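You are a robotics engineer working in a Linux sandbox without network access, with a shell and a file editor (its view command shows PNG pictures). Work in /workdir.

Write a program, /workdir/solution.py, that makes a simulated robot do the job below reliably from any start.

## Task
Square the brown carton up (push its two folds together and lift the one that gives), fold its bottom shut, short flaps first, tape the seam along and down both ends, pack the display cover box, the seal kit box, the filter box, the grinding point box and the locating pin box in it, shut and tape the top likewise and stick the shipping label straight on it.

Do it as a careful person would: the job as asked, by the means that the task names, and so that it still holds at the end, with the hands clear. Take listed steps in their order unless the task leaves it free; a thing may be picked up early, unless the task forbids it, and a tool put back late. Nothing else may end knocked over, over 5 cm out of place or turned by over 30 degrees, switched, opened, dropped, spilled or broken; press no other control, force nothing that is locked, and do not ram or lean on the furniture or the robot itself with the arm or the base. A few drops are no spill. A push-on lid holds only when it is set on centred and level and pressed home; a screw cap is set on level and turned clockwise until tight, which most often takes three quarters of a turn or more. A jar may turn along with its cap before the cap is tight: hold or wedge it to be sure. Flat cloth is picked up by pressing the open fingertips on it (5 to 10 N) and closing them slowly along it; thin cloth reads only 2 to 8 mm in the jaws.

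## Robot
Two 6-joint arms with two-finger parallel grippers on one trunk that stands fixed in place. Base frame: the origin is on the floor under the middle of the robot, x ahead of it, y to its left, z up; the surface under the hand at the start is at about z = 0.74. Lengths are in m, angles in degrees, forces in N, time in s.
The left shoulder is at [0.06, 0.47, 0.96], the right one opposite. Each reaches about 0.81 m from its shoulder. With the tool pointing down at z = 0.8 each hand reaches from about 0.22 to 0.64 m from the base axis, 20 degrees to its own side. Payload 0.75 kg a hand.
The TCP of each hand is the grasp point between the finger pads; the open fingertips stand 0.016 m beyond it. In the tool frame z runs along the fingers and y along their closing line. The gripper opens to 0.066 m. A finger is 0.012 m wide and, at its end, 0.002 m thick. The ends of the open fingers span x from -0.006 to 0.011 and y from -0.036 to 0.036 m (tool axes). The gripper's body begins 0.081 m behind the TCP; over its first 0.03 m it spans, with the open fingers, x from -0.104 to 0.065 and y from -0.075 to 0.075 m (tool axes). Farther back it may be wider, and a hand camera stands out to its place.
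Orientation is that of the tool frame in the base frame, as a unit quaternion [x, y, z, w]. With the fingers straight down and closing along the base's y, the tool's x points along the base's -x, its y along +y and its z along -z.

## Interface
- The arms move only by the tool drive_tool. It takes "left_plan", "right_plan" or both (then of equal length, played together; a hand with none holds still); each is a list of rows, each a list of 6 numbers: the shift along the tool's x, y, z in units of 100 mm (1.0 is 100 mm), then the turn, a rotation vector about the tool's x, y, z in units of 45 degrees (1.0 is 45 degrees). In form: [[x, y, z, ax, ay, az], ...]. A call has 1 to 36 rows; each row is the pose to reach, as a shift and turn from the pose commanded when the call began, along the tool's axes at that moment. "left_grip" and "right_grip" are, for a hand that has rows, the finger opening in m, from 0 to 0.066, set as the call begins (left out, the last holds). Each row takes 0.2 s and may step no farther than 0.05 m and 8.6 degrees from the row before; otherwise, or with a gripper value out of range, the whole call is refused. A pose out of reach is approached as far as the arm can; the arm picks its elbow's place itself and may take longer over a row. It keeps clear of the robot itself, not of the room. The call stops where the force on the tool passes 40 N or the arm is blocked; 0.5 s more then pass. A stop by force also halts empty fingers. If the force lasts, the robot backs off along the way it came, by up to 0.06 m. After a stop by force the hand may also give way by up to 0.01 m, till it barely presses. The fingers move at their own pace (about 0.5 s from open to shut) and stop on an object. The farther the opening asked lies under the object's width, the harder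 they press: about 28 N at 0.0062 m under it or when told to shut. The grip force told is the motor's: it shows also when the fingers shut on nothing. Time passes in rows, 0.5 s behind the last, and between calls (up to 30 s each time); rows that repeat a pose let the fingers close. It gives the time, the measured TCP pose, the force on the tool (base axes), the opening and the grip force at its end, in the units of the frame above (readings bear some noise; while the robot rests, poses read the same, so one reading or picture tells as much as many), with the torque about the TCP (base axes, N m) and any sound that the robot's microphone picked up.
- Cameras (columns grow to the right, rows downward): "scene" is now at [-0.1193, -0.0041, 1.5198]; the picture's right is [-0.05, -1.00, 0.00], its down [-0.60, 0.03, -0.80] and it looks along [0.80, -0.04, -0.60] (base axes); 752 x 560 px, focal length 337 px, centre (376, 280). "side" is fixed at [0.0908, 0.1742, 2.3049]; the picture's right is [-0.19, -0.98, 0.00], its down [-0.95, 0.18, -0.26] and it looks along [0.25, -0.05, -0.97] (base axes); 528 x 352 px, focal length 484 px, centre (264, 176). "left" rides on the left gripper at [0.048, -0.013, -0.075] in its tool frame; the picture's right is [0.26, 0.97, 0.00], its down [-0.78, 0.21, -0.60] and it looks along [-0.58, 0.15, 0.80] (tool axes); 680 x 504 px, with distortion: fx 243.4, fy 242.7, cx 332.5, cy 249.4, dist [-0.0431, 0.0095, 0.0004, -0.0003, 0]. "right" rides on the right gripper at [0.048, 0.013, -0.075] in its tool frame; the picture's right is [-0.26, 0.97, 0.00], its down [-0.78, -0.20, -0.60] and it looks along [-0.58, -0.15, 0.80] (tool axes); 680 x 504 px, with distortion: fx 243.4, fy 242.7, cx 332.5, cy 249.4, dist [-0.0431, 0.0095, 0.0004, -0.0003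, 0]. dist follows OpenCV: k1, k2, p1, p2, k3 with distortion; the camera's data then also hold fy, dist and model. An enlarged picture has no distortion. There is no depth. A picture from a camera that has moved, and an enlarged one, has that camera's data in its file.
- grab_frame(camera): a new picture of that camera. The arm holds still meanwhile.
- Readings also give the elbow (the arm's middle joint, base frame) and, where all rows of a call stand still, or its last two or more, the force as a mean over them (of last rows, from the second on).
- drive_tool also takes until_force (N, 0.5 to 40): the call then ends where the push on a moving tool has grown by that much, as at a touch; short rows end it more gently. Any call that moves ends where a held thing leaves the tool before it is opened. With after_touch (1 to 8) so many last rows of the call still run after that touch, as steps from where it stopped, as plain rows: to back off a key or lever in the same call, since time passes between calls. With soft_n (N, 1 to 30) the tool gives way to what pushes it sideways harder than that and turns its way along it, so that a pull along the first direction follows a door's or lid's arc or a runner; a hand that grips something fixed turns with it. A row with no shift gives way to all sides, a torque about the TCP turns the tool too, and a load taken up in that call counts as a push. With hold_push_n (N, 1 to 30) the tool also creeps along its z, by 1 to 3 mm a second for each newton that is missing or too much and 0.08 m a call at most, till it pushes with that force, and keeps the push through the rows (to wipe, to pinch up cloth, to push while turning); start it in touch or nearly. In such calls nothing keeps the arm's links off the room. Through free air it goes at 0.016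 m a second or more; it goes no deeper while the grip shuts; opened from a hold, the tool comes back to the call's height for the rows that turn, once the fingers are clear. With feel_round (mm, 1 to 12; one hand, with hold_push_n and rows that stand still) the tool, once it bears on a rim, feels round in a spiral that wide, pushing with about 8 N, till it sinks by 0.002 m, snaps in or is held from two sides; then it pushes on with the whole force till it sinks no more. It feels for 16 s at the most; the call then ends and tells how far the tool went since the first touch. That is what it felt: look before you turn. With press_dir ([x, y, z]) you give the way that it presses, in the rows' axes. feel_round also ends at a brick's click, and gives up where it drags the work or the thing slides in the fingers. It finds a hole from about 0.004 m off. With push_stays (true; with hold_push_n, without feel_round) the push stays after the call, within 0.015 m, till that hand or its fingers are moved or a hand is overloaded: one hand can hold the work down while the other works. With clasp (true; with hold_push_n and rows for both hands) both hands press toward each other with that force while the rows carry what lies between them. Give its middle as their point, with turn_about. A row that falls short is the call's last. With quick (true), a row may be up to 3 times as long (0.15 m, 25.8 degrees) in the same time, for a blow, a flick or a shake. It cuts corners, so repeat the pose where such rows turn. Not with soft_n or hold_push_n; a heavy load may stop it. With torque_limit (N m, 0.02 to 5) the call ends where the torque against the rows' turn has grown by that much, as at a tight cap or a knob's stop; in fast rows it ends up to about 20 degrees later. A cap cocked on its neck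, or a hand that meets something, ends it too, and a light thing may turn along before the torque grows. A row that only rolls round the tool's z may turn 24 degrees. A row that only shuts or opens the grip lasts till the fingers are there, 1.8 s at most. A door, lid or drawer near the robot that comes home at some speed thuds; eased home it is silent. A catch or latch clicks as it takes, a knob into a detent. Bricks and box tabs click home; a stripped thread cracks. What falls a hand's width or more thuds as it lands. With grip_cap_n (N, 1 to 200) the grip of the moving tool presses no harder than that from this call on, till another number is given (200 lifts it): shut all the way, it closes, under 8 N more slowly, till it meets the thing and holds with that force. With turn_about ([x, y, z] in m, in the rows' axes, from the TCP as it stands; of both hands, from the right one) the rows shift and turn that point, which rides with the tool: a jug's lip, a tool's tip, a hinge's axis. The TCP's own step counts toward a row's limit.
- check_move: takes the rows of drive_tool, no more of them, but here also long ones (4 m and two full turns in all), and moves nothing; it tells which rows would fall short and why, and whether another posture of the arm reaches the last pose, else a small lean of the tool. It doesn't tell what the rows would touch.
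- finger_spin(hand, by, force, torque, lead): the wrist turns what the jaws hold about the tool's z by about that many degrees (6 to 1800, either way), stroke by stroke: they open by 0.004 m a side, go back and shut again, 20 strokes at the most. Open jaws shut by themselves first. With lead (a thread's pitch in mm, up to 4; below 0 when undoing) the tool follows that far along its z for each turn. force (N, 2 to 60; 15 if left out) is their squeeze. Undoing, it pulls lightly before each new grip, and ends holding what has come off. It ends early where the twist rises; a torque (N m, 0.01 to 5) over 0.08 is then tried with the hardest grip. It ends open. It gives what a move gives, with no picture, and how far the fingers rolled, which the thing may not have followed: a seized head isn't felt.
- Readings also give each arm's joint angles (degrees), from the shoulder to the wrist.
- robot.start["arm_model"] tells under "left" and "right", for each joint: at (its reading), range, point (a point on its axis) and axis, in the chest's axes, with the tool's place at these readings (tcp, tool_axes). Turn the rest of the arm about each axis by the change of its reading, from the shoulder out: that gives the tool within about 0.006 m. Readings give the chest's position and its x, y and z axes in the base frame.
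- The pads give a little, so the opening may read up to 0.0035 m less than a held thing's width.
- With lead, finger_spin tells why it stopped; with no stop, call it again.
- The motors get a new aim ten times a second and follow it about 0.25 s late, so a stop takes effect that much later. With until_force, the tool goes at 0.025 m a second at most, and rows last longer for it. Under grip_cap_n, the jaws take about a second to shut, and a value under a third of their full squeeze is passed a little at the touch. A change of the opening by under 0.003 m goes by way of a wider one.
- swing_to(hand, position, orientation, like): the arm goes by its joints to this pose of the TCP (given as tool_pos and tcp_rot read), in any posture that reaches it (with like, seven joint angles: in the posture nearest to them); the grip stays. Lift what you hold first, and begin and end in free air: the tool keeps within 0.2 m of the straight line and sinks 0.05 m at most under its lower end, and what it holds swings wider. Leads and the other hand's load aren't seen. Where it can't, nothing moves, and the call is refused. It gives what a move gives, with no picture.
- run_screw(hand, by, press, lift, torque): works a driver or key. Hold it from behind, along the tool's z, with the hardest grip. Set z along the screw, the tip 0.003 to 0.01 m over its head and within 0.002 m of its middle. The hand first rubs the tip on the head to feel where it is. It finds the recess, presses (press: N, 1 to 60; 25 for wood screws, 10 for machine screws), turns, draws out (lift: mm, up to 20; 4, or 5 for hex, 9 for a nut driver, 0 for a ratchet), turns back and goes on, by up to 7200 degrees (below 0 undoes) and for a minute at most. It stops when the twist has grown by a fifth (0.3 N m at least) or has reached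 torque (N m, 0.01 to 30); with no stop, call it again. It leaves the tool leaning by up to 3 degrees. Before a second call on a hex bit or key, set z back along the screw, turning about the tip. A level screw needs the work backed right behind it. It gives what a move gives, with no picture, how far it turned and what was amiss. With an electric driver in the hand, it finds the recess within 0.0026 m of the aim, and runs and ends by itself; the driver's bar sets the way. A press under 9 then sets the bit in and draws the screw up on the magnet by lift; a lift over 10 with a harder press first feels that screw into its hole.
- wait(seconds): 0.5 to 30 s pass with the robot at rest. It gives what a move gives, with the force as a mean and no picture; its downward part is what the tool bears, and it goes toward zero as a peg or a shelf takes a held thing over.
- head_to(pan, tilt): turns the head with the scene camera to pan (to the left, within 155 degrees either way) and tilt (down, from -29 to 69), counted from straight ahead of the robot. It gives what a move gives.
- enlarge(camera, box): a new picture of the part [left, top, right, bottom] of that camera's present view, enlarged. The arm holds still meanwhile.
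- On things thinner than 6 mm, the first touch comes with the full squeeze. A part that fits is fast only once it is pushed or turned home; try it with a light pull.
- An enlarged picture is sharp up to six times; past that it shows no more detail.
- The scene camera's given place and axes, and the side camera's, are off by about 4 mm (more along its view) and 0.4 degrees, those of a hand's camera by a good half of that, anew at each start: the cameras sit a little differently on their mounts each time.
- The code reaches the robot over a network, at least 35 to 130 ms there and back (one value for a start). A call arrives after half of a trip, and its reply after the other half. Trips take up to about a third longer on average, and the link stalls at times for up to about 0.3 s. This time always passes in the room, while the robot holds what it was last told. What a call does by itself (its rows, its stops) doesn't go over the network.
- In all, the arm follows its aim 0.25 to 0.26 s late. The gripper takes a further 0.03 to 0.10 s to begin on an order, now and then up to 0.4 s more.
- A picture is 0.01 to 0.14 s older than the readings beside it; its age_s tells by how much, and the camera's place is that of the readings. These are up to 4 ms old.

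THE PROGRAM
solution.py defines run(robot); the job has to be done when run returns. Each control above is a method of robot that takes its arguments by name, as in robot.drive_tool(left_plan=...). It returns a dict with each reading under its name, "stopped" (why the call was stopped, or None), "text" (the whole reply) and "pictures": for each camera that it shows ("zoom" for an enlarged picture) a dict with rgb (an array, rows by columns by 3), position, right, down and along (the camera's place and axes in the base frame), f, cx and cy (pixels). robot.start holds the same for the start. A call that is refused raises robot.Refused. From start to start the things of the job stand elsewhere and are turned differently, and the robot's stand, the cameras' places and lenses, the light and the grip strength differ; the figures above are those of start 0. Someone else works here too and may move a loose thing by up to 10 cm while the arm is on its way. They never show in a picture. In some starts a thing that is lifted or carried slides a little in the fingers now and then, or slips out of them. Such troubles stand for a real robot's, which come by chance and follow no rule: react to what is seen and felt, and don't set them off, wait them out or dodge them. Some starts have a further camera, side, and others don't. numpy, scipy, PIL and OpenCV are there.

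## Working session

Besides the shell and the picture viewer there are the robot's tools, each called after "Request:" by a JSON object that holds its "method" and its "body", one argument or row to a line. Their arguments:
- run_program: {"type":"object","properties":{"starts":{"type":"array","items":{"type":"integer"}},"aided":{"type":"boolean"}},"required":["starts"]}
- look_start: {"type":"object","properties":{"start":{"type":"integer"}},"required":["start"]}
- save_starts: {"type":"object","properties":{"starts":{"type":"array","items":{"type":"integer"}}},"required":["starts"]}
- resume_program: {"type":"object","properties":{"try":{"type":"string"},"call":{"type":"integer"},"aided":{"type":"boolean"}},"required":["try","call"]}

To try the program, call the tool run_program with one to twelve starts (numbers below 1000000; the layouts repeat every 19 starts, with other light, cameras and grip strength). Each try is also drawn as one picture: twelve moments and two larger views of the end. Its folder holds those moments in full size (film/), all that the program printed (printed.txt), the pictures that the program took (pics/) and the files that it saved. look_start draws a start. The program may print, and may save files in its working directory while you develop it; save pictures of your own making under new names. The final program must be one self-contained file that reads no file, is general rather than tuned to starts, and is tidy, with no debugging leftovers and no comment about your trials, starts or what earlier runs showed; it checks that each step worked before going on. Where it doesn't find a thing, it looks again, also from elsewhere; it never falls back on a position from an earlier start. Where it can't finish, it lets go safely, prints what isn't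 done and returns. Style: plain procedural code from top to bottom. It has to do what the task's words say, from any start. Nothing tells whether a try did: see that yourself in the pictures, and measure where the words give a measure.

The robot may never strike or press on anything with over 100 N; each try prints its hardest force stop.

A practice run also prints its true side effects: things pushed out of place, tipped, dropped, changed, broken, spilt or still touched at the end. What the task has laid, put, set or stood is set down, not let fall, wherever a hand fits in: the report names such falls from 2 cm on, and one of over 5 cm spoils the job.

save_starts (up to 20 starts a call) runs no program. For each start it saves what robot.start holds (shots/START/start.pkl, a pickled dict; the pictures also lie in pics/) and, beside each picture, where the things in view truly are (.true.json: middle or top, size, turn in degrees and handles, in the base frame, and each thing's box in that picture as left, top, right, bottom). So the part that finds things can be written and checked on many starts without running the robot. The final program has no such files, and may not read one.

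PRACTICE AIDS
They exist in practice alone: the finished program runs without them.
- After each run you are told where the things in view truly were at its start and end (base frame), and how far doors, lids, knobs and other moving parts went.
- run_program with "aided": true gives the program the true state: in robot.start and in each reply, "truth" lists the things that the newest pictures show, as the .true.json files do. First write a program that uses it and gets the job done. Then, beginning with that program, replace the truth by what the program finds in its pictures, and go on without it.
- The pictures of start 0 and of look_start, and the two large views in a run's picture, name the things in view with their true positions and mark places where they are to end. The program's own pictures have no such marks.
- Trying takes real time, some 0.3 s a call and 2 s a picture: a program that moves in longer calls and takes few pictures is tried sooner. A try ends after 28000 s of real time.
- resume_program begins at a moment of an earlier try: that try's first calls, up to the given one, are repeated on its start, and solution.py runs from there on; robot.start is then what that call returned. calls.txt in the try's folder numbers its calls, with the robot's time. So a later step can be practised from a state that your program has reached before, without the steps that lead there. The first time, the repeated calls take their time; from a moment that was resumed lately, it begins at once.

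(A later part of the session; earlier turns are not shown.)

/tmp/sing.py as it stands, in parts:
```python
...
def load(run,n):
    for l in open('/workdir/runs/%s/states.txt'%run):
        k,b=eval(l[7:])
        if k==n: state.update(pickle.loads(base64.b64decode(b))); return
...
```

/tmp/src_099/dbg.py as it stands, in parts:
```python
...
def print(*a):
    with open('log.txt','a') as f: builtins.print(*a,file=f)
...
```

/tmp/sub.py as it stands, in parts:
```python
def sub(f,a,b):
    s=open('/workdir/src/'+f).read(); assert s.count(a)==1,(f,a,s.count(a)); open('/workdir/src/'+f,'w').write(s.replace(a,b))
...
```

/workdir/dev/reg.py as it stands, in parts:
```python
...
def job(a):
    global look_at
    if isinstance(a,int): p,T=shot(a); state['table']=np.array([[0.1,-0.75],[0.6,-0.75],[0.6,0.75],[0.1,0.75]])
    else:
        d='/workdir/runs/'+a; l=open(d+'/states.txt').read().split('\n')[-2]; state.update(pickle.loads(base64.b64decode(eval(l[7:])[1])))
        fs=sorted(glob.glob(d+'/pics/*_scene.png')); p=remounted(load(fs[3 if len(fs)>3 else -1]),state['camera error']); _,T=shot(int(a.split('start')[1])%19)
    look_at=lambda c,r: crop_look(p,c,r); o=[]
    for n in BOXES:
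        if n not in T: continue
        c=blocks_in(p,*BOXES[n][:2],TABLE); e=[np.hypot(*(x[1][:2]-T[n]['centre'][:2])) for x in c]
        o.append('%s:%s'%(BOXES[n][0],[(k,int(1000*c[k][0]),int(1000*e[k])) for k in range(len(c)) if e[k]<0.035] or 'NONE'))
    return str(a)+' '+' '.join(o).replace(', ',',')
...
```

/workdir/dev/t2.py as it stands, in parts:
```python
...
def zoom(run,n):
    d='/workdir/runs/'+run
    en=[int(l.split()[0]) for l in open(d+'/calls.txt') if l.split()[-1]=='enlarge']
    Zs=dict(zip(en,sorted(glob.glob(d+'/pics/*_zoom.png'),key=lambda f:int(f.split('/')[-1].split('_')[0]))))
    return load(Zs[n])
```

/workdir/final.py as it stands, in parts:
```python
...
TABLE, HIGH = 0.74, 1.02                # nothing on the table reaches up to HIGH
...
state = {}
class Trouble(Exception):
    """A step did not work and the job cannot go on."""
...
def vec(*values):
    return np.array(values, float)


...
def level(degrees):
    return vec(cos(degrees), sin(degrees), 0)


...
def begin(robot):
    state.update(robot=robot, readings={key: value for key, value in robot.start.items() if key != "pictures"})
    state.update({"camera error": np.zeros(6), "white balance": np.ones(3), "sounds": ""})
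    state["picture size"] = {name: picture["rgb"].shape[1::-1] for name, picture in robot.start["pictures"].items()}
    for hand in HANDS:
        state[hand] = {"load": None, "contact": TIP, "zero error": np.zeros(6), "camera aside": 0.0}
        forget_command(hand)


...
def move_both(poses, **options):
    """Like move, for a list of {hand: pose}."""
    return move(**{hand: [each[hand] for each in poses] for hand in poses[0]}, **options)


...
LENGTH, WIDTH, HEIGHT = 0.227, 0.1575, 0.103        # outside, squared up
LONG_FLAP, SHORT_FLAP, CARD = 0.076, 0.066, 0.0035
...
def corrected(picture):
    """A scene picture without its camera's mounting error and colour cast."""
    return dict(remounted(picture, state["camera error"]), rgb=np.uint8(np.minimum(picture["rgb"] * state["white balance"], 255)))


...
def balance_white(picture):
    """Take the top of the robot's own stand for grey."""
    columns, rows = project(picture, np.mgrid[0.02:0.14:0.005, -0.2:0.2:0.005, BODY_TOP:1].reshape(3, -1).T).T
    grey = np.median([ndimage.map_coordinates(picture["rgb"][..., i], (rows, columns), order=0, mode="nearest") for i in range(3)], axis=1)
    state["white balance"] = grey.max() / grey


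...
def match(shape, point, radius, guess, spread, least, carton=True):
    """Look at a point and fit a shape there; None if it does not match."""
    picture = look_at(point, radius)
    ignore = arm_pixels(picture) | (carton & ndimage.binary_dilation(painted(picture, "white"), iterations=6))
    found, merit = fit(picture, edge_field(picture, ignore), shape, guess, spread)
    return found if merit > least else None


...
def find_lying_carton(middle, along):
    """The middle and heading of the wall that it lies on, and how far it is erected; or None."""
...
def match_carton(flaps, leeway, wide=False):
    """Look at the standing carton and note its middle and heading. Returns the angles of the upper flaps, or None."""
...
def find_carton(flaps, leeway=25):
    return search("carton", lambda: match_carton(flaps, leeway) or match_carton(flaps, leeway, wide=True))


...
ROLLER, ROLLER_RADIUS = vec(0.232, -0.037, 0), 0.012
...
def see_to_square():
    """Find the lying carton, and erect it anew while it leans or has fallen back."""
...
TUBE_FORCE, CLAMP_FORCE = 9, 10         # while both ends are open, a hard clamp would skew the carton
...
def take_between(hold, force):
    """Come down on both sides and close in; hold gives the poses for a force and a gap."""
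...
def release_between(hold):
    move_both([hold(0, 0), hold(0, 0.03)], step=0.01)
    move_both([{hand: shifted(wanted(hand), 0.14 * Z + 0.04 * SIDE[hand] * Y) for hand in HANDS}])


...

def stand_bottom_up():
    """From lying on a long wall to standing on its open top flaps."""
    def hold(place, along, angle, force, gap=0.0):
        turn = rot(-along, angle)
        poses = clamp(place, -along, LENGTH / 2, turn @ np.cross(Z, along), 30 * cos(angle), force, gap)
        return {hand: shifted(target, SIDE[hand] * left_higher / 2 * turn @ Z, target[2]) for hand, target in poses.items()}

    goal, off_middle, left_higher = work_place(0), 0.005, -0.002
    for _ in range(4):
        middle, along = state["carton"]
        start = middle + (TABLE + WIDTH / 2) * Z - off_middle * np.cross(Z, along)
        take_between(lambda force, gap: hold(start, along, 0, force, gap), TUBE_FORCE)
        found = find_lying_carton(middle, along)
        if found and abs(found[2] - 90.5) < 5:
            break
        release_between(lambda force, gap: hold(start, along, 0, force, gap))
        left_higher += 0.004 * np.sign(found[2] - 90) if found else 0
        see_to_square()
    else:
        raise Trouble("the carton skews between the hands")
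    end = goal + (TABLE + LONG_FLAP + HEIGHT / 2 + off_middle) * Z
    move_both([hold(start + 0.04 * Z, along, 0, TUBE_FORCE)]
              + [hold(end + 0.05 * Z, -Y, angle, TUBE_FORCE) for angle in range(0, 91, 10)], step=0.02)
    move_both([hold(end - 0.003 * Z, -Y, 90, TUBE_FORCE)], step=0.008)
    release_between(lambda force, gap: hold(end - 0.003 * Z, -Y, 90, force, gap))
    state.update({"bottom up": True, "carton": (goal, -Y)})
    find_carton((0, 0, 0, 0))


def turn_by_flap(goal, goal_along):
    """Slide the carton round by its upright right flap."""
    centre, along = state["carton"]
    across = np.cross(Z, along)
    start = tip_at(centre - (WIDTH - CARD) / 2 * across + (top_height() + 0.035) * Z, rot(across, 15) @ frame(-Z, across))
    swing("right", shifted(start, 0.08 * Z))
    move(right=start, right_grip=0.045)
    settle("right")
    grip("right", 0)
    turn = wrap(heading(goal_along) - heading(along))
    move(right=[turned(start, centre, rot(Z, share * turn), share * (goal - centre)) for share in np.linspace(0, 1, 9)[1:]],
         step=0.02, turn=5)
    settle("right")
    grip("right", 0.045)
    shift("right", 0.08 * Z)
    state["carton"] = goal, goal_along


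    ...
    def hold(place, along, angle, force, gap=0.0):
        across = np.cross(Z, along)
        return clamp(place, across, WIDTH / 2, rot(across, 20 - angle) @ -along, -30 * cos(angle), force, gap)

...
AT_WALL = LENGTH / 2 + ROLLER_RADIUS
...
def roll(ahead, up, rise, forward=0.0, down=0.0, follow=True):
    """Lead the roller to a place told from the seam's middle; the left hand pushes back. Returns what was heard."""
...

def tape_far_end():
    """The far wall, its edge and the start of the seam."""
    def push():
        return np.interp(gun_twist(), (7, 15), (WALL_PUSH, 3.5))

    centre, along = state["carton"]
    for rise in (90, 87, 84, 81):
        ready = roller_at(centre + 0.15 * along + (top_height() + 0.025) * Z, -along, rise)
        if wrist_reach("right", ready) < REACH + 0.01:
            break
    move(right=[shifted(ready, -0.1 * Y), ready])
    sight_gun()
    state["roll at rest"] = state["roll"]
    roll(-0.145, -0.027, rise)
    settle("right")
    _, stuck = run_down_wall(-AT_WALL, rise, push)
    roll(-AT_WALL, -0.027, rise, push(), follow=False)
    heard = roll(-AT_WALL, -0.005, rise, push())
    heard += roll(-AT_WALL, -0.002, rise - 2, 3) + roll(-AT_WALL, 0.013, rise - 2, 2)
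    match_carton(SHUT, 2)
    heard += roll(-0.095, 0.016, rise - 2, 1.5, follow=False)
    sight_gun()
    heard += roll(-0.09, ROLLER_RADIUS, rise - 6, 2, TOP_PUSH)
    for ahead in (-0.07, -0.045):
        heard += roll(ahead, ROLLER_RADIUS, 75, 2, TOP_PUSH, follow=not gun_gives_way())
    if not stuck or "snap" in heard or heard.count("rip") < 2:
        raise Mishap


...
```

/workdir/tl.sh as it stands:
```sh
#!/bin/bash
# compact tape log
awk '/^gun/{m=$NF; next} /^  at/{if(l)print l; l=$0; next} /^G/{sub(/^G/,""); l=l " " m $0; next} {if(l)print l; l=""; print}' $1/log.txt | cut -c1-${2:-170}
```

```bash
cd /workdir; cp /tmp/final_099.py solution.py; ./tl.sh runs/102_start139 200 | sed 's/  */ /g' | grep -E " at |FAILED|TAPED|TRUE|snap|^ F|STOP" | cut -c1-175 | head -90; python3 -c "
import cv2,numpy as np,glob
F=sorted(glob.glob('runs/102_start139/e0*.jpg'))[:20]; ims=[cv2.putText(cv2.resize(cv2.imread(f),(360,268)),f[-8:-4],(5,25),0,0.8,(255,255,255),2) for f in F]
ims+=[ims[0]*0]*(-len(ims)%5)
cv2.imwrite('/tmp/a.png',np.vstack([np.hstack(ims[i:i+5]) for i in range(0,len(ims),5)]))"
```

```text
TRUE (array([0.38 , 0.007, 0. ]), array([ 0.9205, -0.3907, -0. ])) (array([0.3839, 0.0084, 0. ]), array([ 0.9343, -0.3566, 0. ]))
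 at -145 -27 -> -145 -26 0.38 h -144 -1 -26 r90 y0 n-2 | -133 -0 -26 r93 y3 n-2 | tw1 dr48
 at -126 -27 -> -104 -26 rip 0.39 h -126 -5 -31 r85 y-2 n-2 | -116 -1 -31 r87 y-3 n-1 | tw-5 dr47
 at -126 -27 -> -118 -27 0.36 h -129 7 -28 r87 y-7 n0 | -116 14 -28 r91 y-8 n1 | tw-12 dr45
 at -126 -34 -> -127 -34 0.37 h -128 4 -34 r90 y-1 n-1 | -116 8 -34 r93 y-2 n-1 | tw-13 dr44
 at -126 -40 -> -128 -38 rip 0.37 h -128 2 -39 r90 y0 n-2 | -116 3 -38 r93 y2 n-1 | tw-13 dr44
 at -126 -27 -> -128 -29 rip
 at -126 -5 -> -128 -6 rip 0.37 h -128 2 -6 r90 y1 n-2 | -116 4 -5 r94 y3 n-1 | tw-13 dr44 0.37 * -128 2 -6 r90 y1 n-2 | -116 4 -5 r93 y2 n-1 | tw-13 dr44
 F [ 5. -1. -9.] 443
 at -126 -2 -> -128 0 0.37 h -128 0 0 r88 y0 n-2 | -117 5 -0 r91 y0 n-1 | tw-13 dr44 0.37 * -128 0 0 r88 y0 n-2 | -117 5 -0 r91 y0 n-1 | tw-13 dr44
 F [13. 4. -3.] 446
 at -126 13 -> -117 18 rip 0.36 h -98 -7 21 r95 y5 n-3 | -87 -5 23 r98 y6 n-2 | tw-6 dr45 0.36 * -98 -7 21 r95 y5 n-3 | -87 -5 23 r98 y6 n-2 | tw-6 dr45
 F [ 3. 1. -5.] 449
 at -95 16 -> -85 18 0.37 h -81 -5 18 r90 y0 n-2 | -70 -5 19 r93 y3 n-2 | tw-5 dr45 0.41 s -79 -5 19 r90 y1 n-2 | -70 -5 19 r93 y3 n-2 | tw-4 dr45 0.41 * -79 -5 19 r90 y1 n-2 
 F [ 9. 7. -2.] 454
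 at -90 12 -> -82 16 rip 0.37 h -69 1 18 r88 y3 n-0 | -60 1 18 r91 y5 n0 | tw1 dr42
 at -70 12 -> -63 18 0.39 h -64 2 19 r75 y0 n-2 | -54 4 17 r78 y0 n-1 | tw1 dr41
 at -45 12 -> -39 18 rip 0.38 h -42 3 18 r75 y0 n-1 | -31 6 16 r78 y1 n-0 | tw1 dr39 0.38 * -42 3 18 r75 y0 n-1 | -31 6 16 r78 y1 n-0 | tw1 dr39
 F [5. 4. 6.] 461
 at -15 12 -> -13 17 rip
 at 15 12 -> 18 17 rip
 at 40 12 -> 43 16 rip
 at 65 12 -> 70 16 rip 0.37 h 70 8 17 r76 y0 n0 | 82 10 16 r79 y-0 n1 | tw0 dr36
 at 90 12 -> 87 16 rip
 at 90 12 -> 95 14 rip, rip 0.36 h 89 7 19 r48 y-0 n1 | 101 11 14 r51 y-0 n3 | tw-2 dr33
 at 90 12 -> 93 7 rip 0.34 h 82 9 21 r25 y-1 n2 | 94 11 12 r29 y-1 n4 | tw-8 dr30
 at 106 12 -> 101 13 rip 0.33 h 96 10 21 r27 y-1 n2 | 108 9 12 r31 y-0 n3 | tw-12 dr28
 at 116 14 -> 119 18 0.34 h 161 -11 -19 r48 y4 n-9 | 175 -11 -24 r52 y5 n-8 | tw7 dr29
 at 130 10 -> 129 10 0.35 h 127 1 11 r30 y-1 n-1 | 139 1 4 r33 y-1 n-0 | tw7 dr29
 at 126 -6 -> 126 -5 0.35 h 127 1 -5 r30 y-2 n-1 | 139 1 -13 r34 y-1 n-0 | tw7 dr29
 at 126 -6 -> 124 -6 0.36 h 125 1 -6 r30 y-1 n-1 | 138 2 -16 r34 y-1 n-0 | tw8 dr29
 at 126 -6 -> 123 -5 rip 0.35 h 125 2 -7 r30 y-1 n-1 | 137 2 -15 r34 y-1 n-0 | tw9 dr29
 at 126 -6 -> 120 -5 0.34 h 125 2 -11 r31 y-1 n-2 | 138 3 -20 r35 y-0 n0 | tw11 dr28
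 at 126 -27 -> 121 -24 rip 0.33 h 123 2 -28 r30 y-0 n-1 | 137 5 -37 r34 y0 n0 | tw12 dr28
 at 126 -27 -> 121 -25 0.33 h 122 -1 -27 r30 y-1 n-1 | 136 7 -37 r35 y0 n1 | tw13 dr28
 at 126 -34 -> 119 -30 rip 0.33 h 121 0 -32 r30 y-1 n-1 | 136 6 -41 r34 y-0 n1 | tw14 dr27
 at 126 -34 -> 120 -31 
 495 heard: snap
 at 126 -34 -> 120 -31 snap
 at 160 -34 -> 159 -34 
 at 170 157 -> 170 158 
TAPED True
```

View /tmp/a.png

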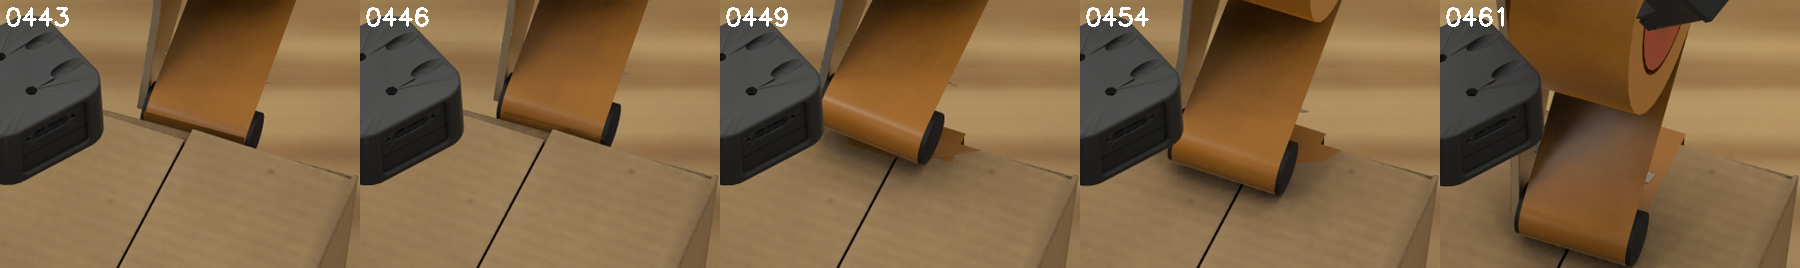

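```bash
cd /workdir; python3 - <<'E'
exec(open('/tmp/sub.py').read())
s=open('src/d_turn.py').read()
a=s.index('    for _ in range(4):\n        middle, along = state["carton"]'); b=s.index('def turn_by_flap')
s=s[:a]+'''    end = goal + (TABLE + LONG_FLAP + HEIGHT / 2 + off_middle) * Z
    for _ in range(5):
        middle, along = state["carton"]
        start = middle + (TABLE + WIDTH / 2) * Z - off_middle * np.cross(Z, along)
        take_between(lambda force, gap: hold(start, along, 0, force, gap), TUBE_FORCE); see('clamped')
        found = find_lying_carton(middle, along)
        in_place = found and np.linalg.norm(found[0] - middle) < 0.025
        if in_place and abs(found[2] - 90.5) < 5:
            move_both([hold(start + 0.04 * Z, along, 0, TUBE_FORCE)]
                      + [hold(end + 0.05 * Z, -Y, angle, TUBE_FORCE) for angle in range(0, 91, 10)], step=0.02); see('turned')
            move_both([hold(end - 0.003 * Z, -Y, 90, TUBE_FORCE)], step=0.008)
            release_between(lambda force, gap: hold(end - 0.003 * Z, -Y, 90, force, gap))
            if stands_at(goal):
                return
        else:
            release_between(lambda force, gap: hold(start, along, 0, force, gap)); note('SKEWED')
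            found = found if in_place else find_lying_carton(middle, along)
            left_higher += np.clip(0.00035 * (found[2] - 90.5), -0.003, 0.003) if found else 0
        see_to_square()
    raise Trouble("the carton does not stay between the hands")


'''+s[b:]
s=s.replace('''def stand_bottom_up():''','''def stands_at(place):
    """Whether the carton has come to stand bottom up, rather than slipped and come to lie again."""
    state.update({"bottom up": True, "carton": (place, -Y)})
    if match_carton((0, 0, 0, 0), 25):
        return True
    lying = match(lying_carton, place + (TABLE + 0.06) * Z, 0.24, (*place[:2], -90, 70), (0.07, 0.11, 18, 60), 0.23)
    if lying is None:
        return bool(find_carton((0, 0, 0, 0)))
    state.update({"bottom up": False, "carton": (vec(*lying[:2], 0), level(lying[2]))})
    return False


def stand_bottom_up():''')
open('src/d_turn.py','w').write(s)
sub('f_tape.py','''def tape_far_end():
    """The far wall, its edge and the start of the seam."""''','''def tape_far_end(closely):
    """The far wall, its edge and the start of the seam. Closely, the roller is pressed round the edge instead of lifted over it."""''')
sub('f_tape.py','for rise in (90, 87, 84, 81):','for rise in (84, 81) if closely else (90, 87, 84, 81):')
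sub('f_tape.py','''    heard += roll(-AT_WALL, -0.002, rise - 2, 3) + roll(-AT_WALL, 0.013, rise - 2, 2)
''','''    heard += roll(-AT_WALL, -0.002, rise - 2, 3)
    if closely:
        heard += roll(-AT_WALL, 0.009, rise - 2, 4) + roll(-0.106, ROLLER_RADIUS, rise - 2, 2, 4)
    else:
        heard += roll(-AT_WALL, 0.013, rise - 2, 2)
''')
sub('f_tape.py','''    for _ in range(4):
        if beside:''','''    for attempt in range(5):
        if beside:''')
sub('f_tape.py','            tape_far_end()\n','            tape_far_end(closely=attempt in (2, 3))\n')
E
python3 tidy.py; diff /tmp/final_099.py final.py | grep '^>' ; cat > /tmp/t.py <<'E'
exec(open('dev/t2.py').read())
state["camera error"]=np.zeros(6)
def note(*a): print(*a)
d='runs/099_start133/pics/'
balance_white(load(sorted(glob.glob(d+'*_scene.png'))[2]))
def look_at(p,r): return corrected(load(d+('137' if r<0.2 else '138')+'_zoom.png'))
print(stands_at(vec(0.42,0,0)),state['carton'])
import re
sh=[]
for f in glob.glob('runs/09[02]_*/log.txt')+glob.glob('runs/089_*/log.txt'):
    L=open(f).read().split('\n'); k=[i for i,l in enumerate(L) if l.startswith('clamped l')][:1]
    for i in k:
        g=lambda l:np.array(l[l.index('[')+1:l.index(']')].split(),float)
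        a=[l for l in L[:i] if l.startswith('match')][-1:]; b=[l for l in L[i:] if l.startswith('match')][:1]
        if a and b and len(g(a[0]))==4: sh.append((round(1000*np.linalg.norm(g(a[0])[:2]-g(b[0])[:2])),round(g(b[0])[3])))
print(sorted(sh)[-12:],len(sh))
E
python3 /tmp/t.py
```

```text
unused globals set()
1962 lines
> def stands_at(place):
>     """Whether the carton has come to stand bottom up, rather than slipped and come to lie again."""
>     state.update({"bottom up": True, "carton": (place, -Y)})
>     if match_carton((0, 0, 0, 0), 25):
>         return True
>     lying = match(lying_carton, place + (TABLE + 0.06) * Z, 0.24, (*place[:2], -90, 70), (0.07, 0.11, 18, 60), 0.23)
>     if lying is None:
>         return bool(find_carton((0, 0, 0, 0)))
>     state.update({"bottom up": False, "carton": (vec(*lying[:2], 0), level(lying[2]))})
>     return False
> 
> 
>     end = goal + (TABLE + LONG_FLAP + HEIGHT / 2 + off_middle) * Z
>     for _ in range(5):
>         in_place = found and np.linalg.norm(found[0] - middle) < 0.025
>         if in_place and abs(found[2] - 90.5) < 5:
>             move_both([hold(start + 0.04 * Z, along, 0, TUBE_FORCE)]
>                       + [hold(end + 0.05 * Z, -Y, angle, TUBE_FORCE) for angle in range(0, 91, 10)], step=0.02)
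>             move_both([hold(end - 0.003 * Z, -Y, 90, TUBE_FORCE)], step=0.008)
>             release_between(lambda force, gap: hold(end - 0.003 * Z, -Y, 90, force, gap))
>             if stands_at(goal):
>                 return
>         else:
>             release_between(lambda force, gap: hold(start, along, 0, force, gap))
>             found = found if in_place else find_lying_carton(middle, along)
>             left_higher += np.clip(0.00035 * (found[2] - 90.5), -0.003, 0.003) if found else 0
>     raise Trouble("the carton does not stay between the hands")
> def tape_far_end(closely):
>     """The far wall, its edge and the start of the seam. Closely, the roller is pressed round the edge instead of lifted over it."""
>     for rise in (84, 81) if closely else (90, 87, 84, 81):
>     heard += roll(-AT_WALL, -0.002, rise - 2, 3)
>     if closely:
>         heard += roll(-AT_WALL, 0.009, rise - 2, 4) + roll(-0.106, ROLLER_RADIUS, rise - 2, 2, 4)
>     else:
>         heard += roll(-AT_WALL, 0.013, rise - 2, 2)
>     for attempt in range(5):
>             tape_far_end(closely=attempt in (2, 3))
match [   0.395    -0.0039 -101.856     3.0947    3.2962   24.9744   -8.0036    0.367 ] 0.113
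match [  0.399    0.0306 -99.8047  75.6492] 0.294
False (array([0.399 , 0.0306, 0.    ]), array([-0.1703, -0.9854,  0.    ]))
[(2, 91), (3, 89), (3, 89), (3, 90), (3, 90), (3, 90), (3, 91), (4, 88), (4, 92), (4, 92), (6, 83), (8, 85)] 35
```

```bash
cd /workdir && cp final.py solution.py && cp final.py /tmp/final_103.py && python3 -m py_compile solution.py && wc -l solution.py && diff /tmp/final_099.py solution.py; nproc; uptime
```

```text
1961 solution.py
1130a1131,1142
> def stands_at(place):
>     """Whether the carton has come to stand bottom up, rather than slipped and come to lie again."""
>     state.update({"bottom up": True, "carton": (place, -Y)})
>     if match_carton((0, 0, 0, 0), 25):
>         return True
>     lying = match(lying_carton, place + (TABLE + 0.06) * Z, 0.24, (*place[:2], -90, 70), (0.07, 0.11, 18, 60), 0.23)
>     if lying is None:
>         return bool(find_carton((0, 0, 0, 0)))
>     state.update({"bottom up": False, "carton": (vec(*lying[:2], 0), level(lying[2]))})
>     return False
> 
> 
1139c1151,1152
<     for _ in range(4):
---
>     end = goal + (TABLE + LONG_FLAP + HEIGHT / 2 + off_middle) * Z
>     for _ in range(5):
1144,1147c1157,1168
<         if found and abs(found[2] - 90.5) < 5:
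<             break
<         release_between(lambda force, gap: hold(start, along, 0, force, gap))
<         left_higher += 0.004 * np.sign(found[2] - 90) if found else 0
---
>         in_place = found and np.linalg.norm(found[0] - middle) < 0.025
>         if in_place and abs(found[2] - 90.5) < 5:
>             move_both([hold(start + 0.04 * Z, along, 0, TUBE_FORCE)]
>                       + [hold(end + 0.05 * Z, -Y, angle, TUBE_FORCE) for angle in range(0, 91, 10)], step=0.02)
>             move_both([hold(end - 0.003 * Z, -Y, 90, TUBE_FORCE)], step=0.008)
>             release_between(lambda force, gap: hold(end - 0.003 * Z, -Y, 90, force, gap))
>             if stands_at(goal):
>                 return
>         else:
>             release_between(lambda force, gap: hold(start, along, 0, force, gap))
>             found = found if in_place else find_lying_carton(middle, along)
>             left_higher += np.clip(0.00035 * (found[2] - 90.5), -0.003, 0.003) if found else 0
1149,1157c1170
<     else:
<         raise Trouble("the carton skews between the hands")
<     end = goal + (TABLE + LONG_FLAP + HEIGHT / 2 + off_middle) * Z
<     move_both([hold(start + 0.04 * Z, along, 0, TUBE_FORCE)]
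<               + [hold(end + 0.05 * Z, -Y, angle, TUBE_FORCE) for angle in range(0, 91, 10)], step=0.02)
<     move_both([hold(end - 0.003 * Z, -Y, 90, TUBE_FORCE)], step=0.008)
<     release_between(lambda force, gap: hold(end - 0.003 * Z, -Y, 90, force, gap))
<     state.update({"bottom up": True, "carton": (goal, -Y)})
<     find_carton((0, 0, 0, 0))
---
>     raise Trouble("the carton does not stay between the hands")
1502,1503c1515,1516
< def tape_far_end():
<     """The far wall, its edge and the start of the seam."""
---
> def tape_far_end(closely):
>     """The far wall, its edge and the start of the seam. Closely, the roller is pressed round the edge instead of lifted over it."""
1508c1521
<     for rise in (90, 87, 84, 81):
---
>     for rise in (84, 81) if closely else (90, 87, 84, 81):
1520c1533,1537
<     heard += roll(-AT_WALL, -0.002, rise - 2, 3) + roll(-AT_WALL, 0.013, rise - 2, 2)
---
>     heard += roll(-AT_WALL, -0.002, rise - 2, 3)
>     if closely:
>         heard += roll(-AT_WALL, 0.009, rise - 2, 4) + roll(-0.106, ROLLER_RADIUS, rise - 2, 2, 4)
>     else:
>         heard += roll(-AT_WALL, 0.013, rise - 2, 2)
1597c1614
<     for _ in range(4):
---
>     for attempt in range(5):
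1604c1621
<             tape_far_end()
---
>             tape_far_end(closely=attempt in (2, 3))
2
 07:30:55 up 22:36,  0 users,  load average: 0.02, 0.04, 0.08
```

Request:
{"method": "run_program", "body": {
  "starts": [133,145,146,147],
  "aided": false
}}

```text
start 133: the program ran to its end; ended at 751 s after 499 calls; force stops 0; side effects: none; picture: runs/103_start133/film.png
truly, at the start (base frame, m): brown carton middle [0.477, 0.098, 0.742], turned -82.0 degrees; display cover box middle [0.477, 0.328, 0.752], turned 59.0 degrees; brown carton inside top [0.433, 0.092, 0.818], turned -82.0 degrees; seal kit box middle [0.451, 0.477, 0.752], turned -38.0 degrees; filter box middle [0.571, 0.459, 0.758], turned 168.0 degrees; grinding point box middle [0.515, 0.562, 0.751], turned -122.0 degrees; locating pin box middle [0.475, -0.473, 0.754], turned -141.0 degrees; shipping label middle [0.674, 0.413, 0.815], turned -101.0 degrees; brown carton left bottom flap middle [0.388, 0.121, 0.748], turned to 0.0 degrees (shut 90.0, open 0.0); brown carton left wall middle [0.472, 0.133, 0.748], turned to 2.0 degrees (shut 90.0, open 0.0); brown carton front bottom flap middle [0.389, 0.086, 0.742], turned to 0.0 degrees (shut 90.0, open 0.0); brown carton left top flap middle [0.557, 0.144, 0.748], turned to 0.0 degrees (shut 90.0, open 0.0); red tape gun middle [0.593, -0.31, 0.769], turned 3.0 degrees; brown carton front top flap middle [0.565, 0.11, 0.742], turned to 0.0 degrees (shut 90.0, open 0.0)
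truly, at the end (base frame, m): brown carton middle [0.384, -0.068, 0.792], turned 157.0 degrees; display cover box middle [0.416, 0.002, 0.757], turned 64.0 degrees; brown carton inside top [0.414, 0.002, 0.748], turned 157.0 degrees; seal kit box middle [0.481, -0.007, 0.76], turned -115.0 degrees; filter box middle [0.427, 0.036, 0.787], turned 64.0 degrees; grinding point box middle [0.361, 0.041, 0.758], turned -116.0 degrees; locating pin box middle [0.401, -0.03, 0.783], turned -22.0 degrees; shipping label middle [0.423, 0.039, 0.845], turned -114.0 degrees; label feeder middle [0.7, 0.407, 0.777], turned -101.0 degrees
truly, parts that move: brown carton left bottom flap turns from 90 (shut) to 0 (open) degrees: 0 at the start, 0 to 148.3 on the way, 89.7 at the end; brown carton left wall turns from 90 (shut) to 0 (open) degrees: 2 at the start, 2 to 135 on the way, 87.7 at the end; brown carton front bottom flap turns from 90 (shut) to 0 (open) degrees: 0 at the start, -0.9 to 90.4 on the way, 90 at the end; brown carton left top flap turns from 90 (shut) to 0 (open) degrees: 0 at the start, 0 to 150.8 on the way, 91.5 at the end; brown carton front top flap turns from 90 (shut) to 0 (open) degrees: 0 at the start, -115.9 to 90.5 on the way, 90.2 at the end; brown carton back bottom flap turns from 90 (shut) to 0 (open) degrees: 0 at the start, 0 to 90.4 on the way, 90 at the end; brown carton back wall turns from 90 (shut) to 0 (open) degrees: 178 at the start, 45 to 178 on the way, 92.3 at the end; brown carton back top flap turns from 90 (shut) to 0 (open) degrees: 0 at the start, -117.5 to 90.3 on the way, 90.3 at the end

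start 145: the program ran to its end; ended at 757 s after 527 calls; force stops 0; side effects: none; picture: runs/103_start145/film.png
truly, at the start (base frame, m): brown carton middle [0.465, 0.125, 0.742], turned -90.0 degrees; display cover box middle [0.383, 0.32, 0.752], turned -40.0 degrees; brown carton inside top [0.42, 0.125, 0.818], turned -90.0 degrees; seal kit box middle [0.651, 0.262, 0.752], turned 109.0 degrees; filter box middle [0.344, 0.464, 0.758], turned -49.0 degrees; grinding point box middle [0.521, 0.486, 0.751], turned -145.0 degrees; locating pin box middle [0.466, -0.43, 0.754], turned 52.0 degrees; shipping label middle [0.6, 0.37, 0.815], turned -90.0 degrees; brown carton back bottom flap middle [0.376, -0.025, 0.751], turned to 0.0 degrees (shut 90.0, open 0.0); brown carton back wall middle [0.465, -0.025, 0.751], turned to 178.0 degrees (shut 90.0, open 0.0); brown carton front bottom flap middle [0.376, 0.125, 0.742], turned to 0.0 degrees (shut 90.0, open 0.0); brown carton left bottom flap middle [0.38, 0.16, 0.748], turned to 0.0 degrees (shut 90.0, open 0.0); label feeder middle [0.626, 0.37, 0.777], turned -90.0 degrees; brown carton left wall middle [0.465, 0.16, 0.748], turned to 2.0 degrees (shut 90.0, open 0.0); brown carton back top flap middle [0.554, -0.025, 0.751], turned to 0.0 degrees (shut 90.0, open 0.0); brown carton left top flap middle [0.55, 0.16, 0.748], turned to 0.0 degrees (shut 90.0, open 0.0)
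truly, at the end (base frame, m): brown carton middle [0.349, -0.063, 0.792], turned 155.0 degrees; display cover box middle [0.383, 0.015, 0.755], turned -116.0 degrees; brown carton inside top [0.381, 0.007, 0.748], turned 155.0 degrees; seal kit box middle [0.453, -0.007, 0.76], turned -116.0 degrees; filter box middle [0.396, 0.04, 0.785], turned -117.0 degrees; grinding point box middle [0.326, 0.049, 0.758], turned 64.0 degrees; locating pin box middle [0.369, -0.021, 0.781], turned 152.0 degrees; shipping label middle [0.391, 0.039, 0.845], turned -115.0 degrees; label feeder middle [0.626, 0.37, 0.777], turned -90.0 degrees; red tape gun middle [0.503, -0.276, 0.769], turned 8.0 degrees
truly, parts that move: brown carton back bottom flap turns from 90 (shut) to 0 (open) degrees: 0 at the start, 0 to 90.3 on the way, 90 at the end; brown carton back wall turns from 90 (shut) to 0 (open) degrees: 178 at the start, 45 to 178 on the way, 92.3 at the end; brown carton front bottom flap turns from 90 (shut) to 0 (open) degrees: 0 at the start, 0 to 90.4 on the way, 90 at the end; brown carton left bottom flap turns from 90 (shut) to 0 (open) degrees: 0 at the start, 0 to 148.5 on the way, 89.7 at the end; brown carton left wall turns from 90 (shut) to 0 (open) degrees: 2 at the start, 2 to 135 on the way, 87.7 at the end; brown carton back top flap turns from 90 (shut) to 0 (open) degrees: 0 at the start, -118.2 to 90.3 on the way, 90.3 at the end; brown carton left top flap turns from 90 (shut) to 0 (open) degrees: 0 at the start, 0 to 150.7 on the way, 91.4 at the end; brown carton front top flap turns from 90 (shut) to 0 (open) degrees: 0 at the start, -117 to 90.6 on the way, 90.2 at the end

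start 146: the program ran to its end; ended at 739 s after 495 calls; force stops 0; side effects: none; picture: runs/103_start146/film.png
truly, at the start (base frame, m): brown carton middle [0.465, 0.125, 0.742], turned -90.0 degrees; display cover box middle [0.365, 0.35, 0.752], turned -90.0 degrees; brown carton inside top [0.42, 0.125, 0.818], turned -90.0 degrees; seal kit box middle [0.448, 0.422, 0.752], turned 3.0 degrees; filter box middle [0.468, 0.499, 0.758], turned 61.0 degrees; grinding point box middle [0.48, 0.349, 0.751], turned 47.0 degrees; locating pin box middle [0.341, -0.442, 0.754], turned 92.0 degrees; shipping label middle [0.6, 0.37, 0.815], turned -90.0 degrees; brown carton back bottom flap middle [0.376, -0.025, 0.751], turned to 0.0 degrees (shut 90.0, open 0.0); label feeder middle [0.626, 0.37, 0.777], turned -90.0 degrees; brown carton left bottom flap middle [0.38, 0.16, 0.748], turned to 0.0 degrees (shut 90.0, open 0.0); brown carton back wall middle [0.465, -0.025, 0.751], turned to 178.0 degrees (shut 90.0, open 0.0); brown carton left wall middle [0.465, 0.16, 0.748], turned to 2.0 degrees (shut 90.0, open 0.0); brown carton front bottom flap middle [0.376, 0.125, 0.742], turned to 0.0 degrees (shut 90.0, open 0.0); brown carton left top flap middle [0.55, 0.16, 0.748], turned to 0.0 degrees (shut 90.0, open 0.0); brown carton back top flap middle [0.554, -0.025, 0.751], turned to 0.0 degrees (shut 90.0, open 0.0)
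truly, at the end (base frame, m): brown carton middle [0.358, -0.065, 0.792], turned 158.0 degrees; display cover box middle [0.392, 0.012, 0.755], turned -110.0 degrees; seal kit box middle [0.46, -0.003, 0.76], turned -110.0 degrees; filter box middle [0.403, 0.045, 0.785], turned 70.0 degrees; grinding point box middle [0.33, 0.044, 0.758], turned -110.0 degrees; locating pin box middle [0.375, -0.02, 0.781], turned 162.0 degrees; shipping label middle [0.396, 0.04, 0.845], turned -111.0 degrees; label feeder middle [0.626, 0.37, 0.777], turned -90.0 degrees; red tape gun middle [0.5, -0.275, 0.769], turned 14.0 degrees
truly, parts that move: brown carton back bottom flap turns from 90 (shut) to 0 (open) degrees: 0 at the start, 0 to 90.4 on the way, 90 at the end; brown carton left bottom flap turns from 90 (shut) to 0 (open) degrees: 0 at the start, 0 to 149 on the way, 89.7 at the end; brown carton back wall turns from 90 (shut) to 0 (open) degrees: 178 at the start, 45 to 178 on the way, 92.2 at the end; brown carton left wall turns from 90 (shut) to 0 (open) degrees: 2 at the start, 2 to 135 on the way, 87.8 at the end; brown carton front bottom flap turns from 90 (shut) to 0 (open) degrees: 0 at the start, -1.2 to 90.4 on the way, 90 at the end; brown carton left top flap turns from 90 (shut) to 0 (open) degrees: 0 at the start, 0 to 150.8 on the way, 91.5 at the end; brown carton back top flap turns from 90 (shut) to 0 (open) degrees: 0 at the start, -116 to 90.4 on the way, 90.3 at the end; brown carton front top flap turns from 90 (shut) to 0 (open) degrees: 0 at the start, -116.5 to 90.5 on the way, 90.2 at the end

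start 147: the program ran to its end; ended at 715 s after 494 calls; force stops 0; side effects: none; picture: runs/103_start147/film.png
truly, at the start (base frame, m): brown carton middle [0.465, 0.125, 0.742], turned -90.0 degrees; display cover box middle [0.48, 0.433, 0.752], turned -44.0 degrees; brown carton inside top [0.42, 0.125, 0.818], turned -90.0 degrees; seal kit box middle [0.522, 0.284, 0.752], turned -87.0 degrees; filter box middle [0.339, 0.564, 0.758], turned 50.0 degrees; grinding point box middle [0.378, 0.313, 0.751], turned 41.0 degrees; locating pin box middle [0.401, -0.451, 0.754], turned -22.0 degrees; shipping label middle [0.6, 0.37, 0.815], turned -90.0 degrees; brown carton back bottom flap middle [0.376, -0.025, 0.751], turned to 0.0 degrees (shut 90.0, open 0.0); brown carton front bottom flap middle [0.376, 0.125, 0.742], turned to 0.0 degrees (shut 90.0, open 0.0); brown carton back wall middle [0.465, -0.025, 0.751], turned to 178.0 degrees (shut 90.0, open 0.0); brown carton left bottom flap middle [0.38, 0.16, 0.748], turned to 0.0 degrees (shut 90.0, open 0.0); brown carton left wall middle [0.465, 0.16, 0.748], turned to 2.0 degrees (shut 90.0, open 0.0); brown carton back top flap middle [0.554, -0.025, 0.751], turned to 0.0 degrees (shut 90.0, open 0.0); label feeder middle [0.626, 0.37, 0.777], turned -90.0 degrees; brown carton front top flap middle [0.554, 0.125, 0.742], turned to 0.0 degrees (shut 90.0, open 0.0)
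truly, at the end (base frame, m): brown carton middle [0.354, -0.059, 0.792], turned 159.0 degrees; display cover box middle [0.384, 0.021, 0.755], turned -109.0 degrees; seal kit box middle [0.448, 0.007, 0.76], turned -109.0 degrees; filter box middle [0.395, 0.048, 0.785], turned 72.0 degrees; grinding point box middle [0.319, 0.052, 0.758], turned 71.0 degrees; locating pin box middle [0.374, -0.018, 0.781], turned -24.0 degrees; shipping label middle [0.39, 0.044, 0.845], turned -109.0 degrees; red tape gun middle [0.498, -0.276, 0.769], turned 7.0 degrees; label feeder middle [0.626, 0.37, 0.777], turned -90.0 degrees
truly, parts that move: brown carton back bottom flap turns from 90 (shut) to 0 (open) degrees: 0 at the start, 0 to 90.3 on the way, 90 at the end; brown carton front bottom flap turns from 90 (shut) to 0 (open) degrees: 0 at the start, 0 to 90.4 on the way, 90 at the end; brown carton back wall turns from 90 (shut) to 0 (open) degrees: 178 at the start, 45 to 178 on the way, 92.4 at the end; brown carton left bottom flap turns from 90 (shut) to 0 (open) degrees: 0 at the start, 0 to 149 on the way, 89.7 at the end; brown carton left wall turns from 90 (shut) to 0 (open) degrees: 2 at the start, 2 to 135 on the way, 87.6 at the end; brown carton back top flap turns from 90 (shut) to 0 (open) degrees: 0 at the start, -118.6 to 90.4 on the way, 90.3 at the end; brown carton front top flap turns from 90 (shut) to 0 (open) degrees: 0 at the start, -116.7 to 90.4 on the way, 90.2 at the end; brown carton left top flap turns from 90 (shut) to 0 (open) degrees: 0 at the start, 0 to 150.8 on the way, 91.2 at the end
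```

```bash
cd /workdir && cmp solution.py /tmp/final_103.py && for s in 133 145 146 147; do echo "== $s"; cat runs/103_start$s/printed.txt | tail -8; done
python3 - <<'E'
import glob
from PIL import Image, ImageDraw
ims=[]
for s in (133,145,146,147):
    f=sorted(glob.glob(f'runs/103_start{s}/pics/*_zoom.png'))[-1]
    im=Image.open(f).convert('RGB'); im.thumbnail((640,520))
    ImageDraw.Draw(im).text((5,5),str(s),fill=(255,0,0)); ims.append(im)
W=Image.new('RGB',(1280,1040))
for i,im in enumerate(ims): W.paste(im,((i%2)*640,(i//2)*520))
W.save('/tmp/end_103.png')
E
```

```text
== 133
== 145
== 146
== 147
```

View /tmp/end_103.png

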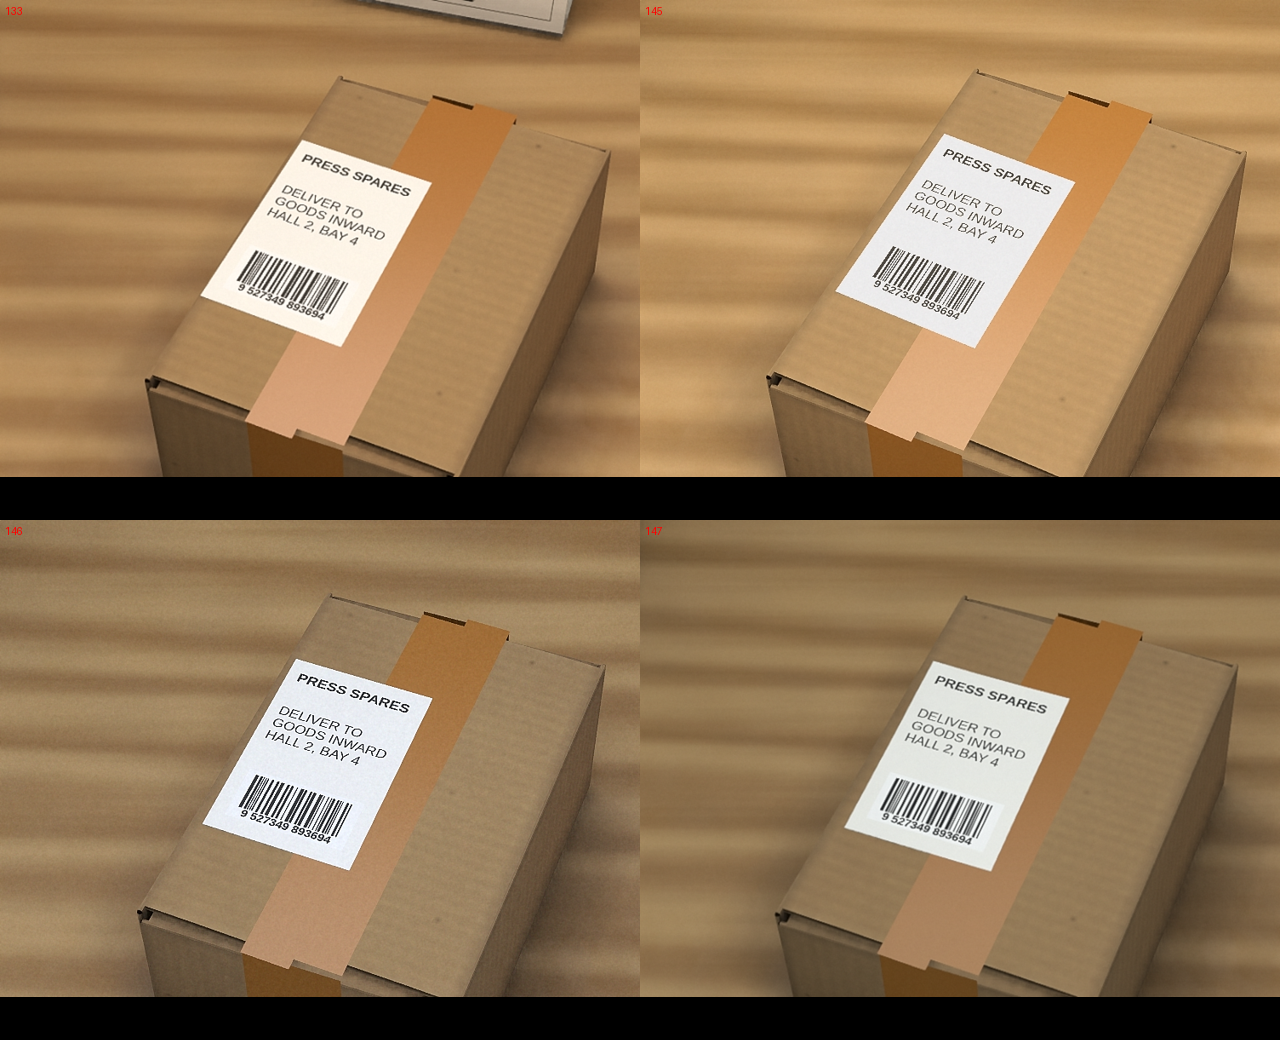

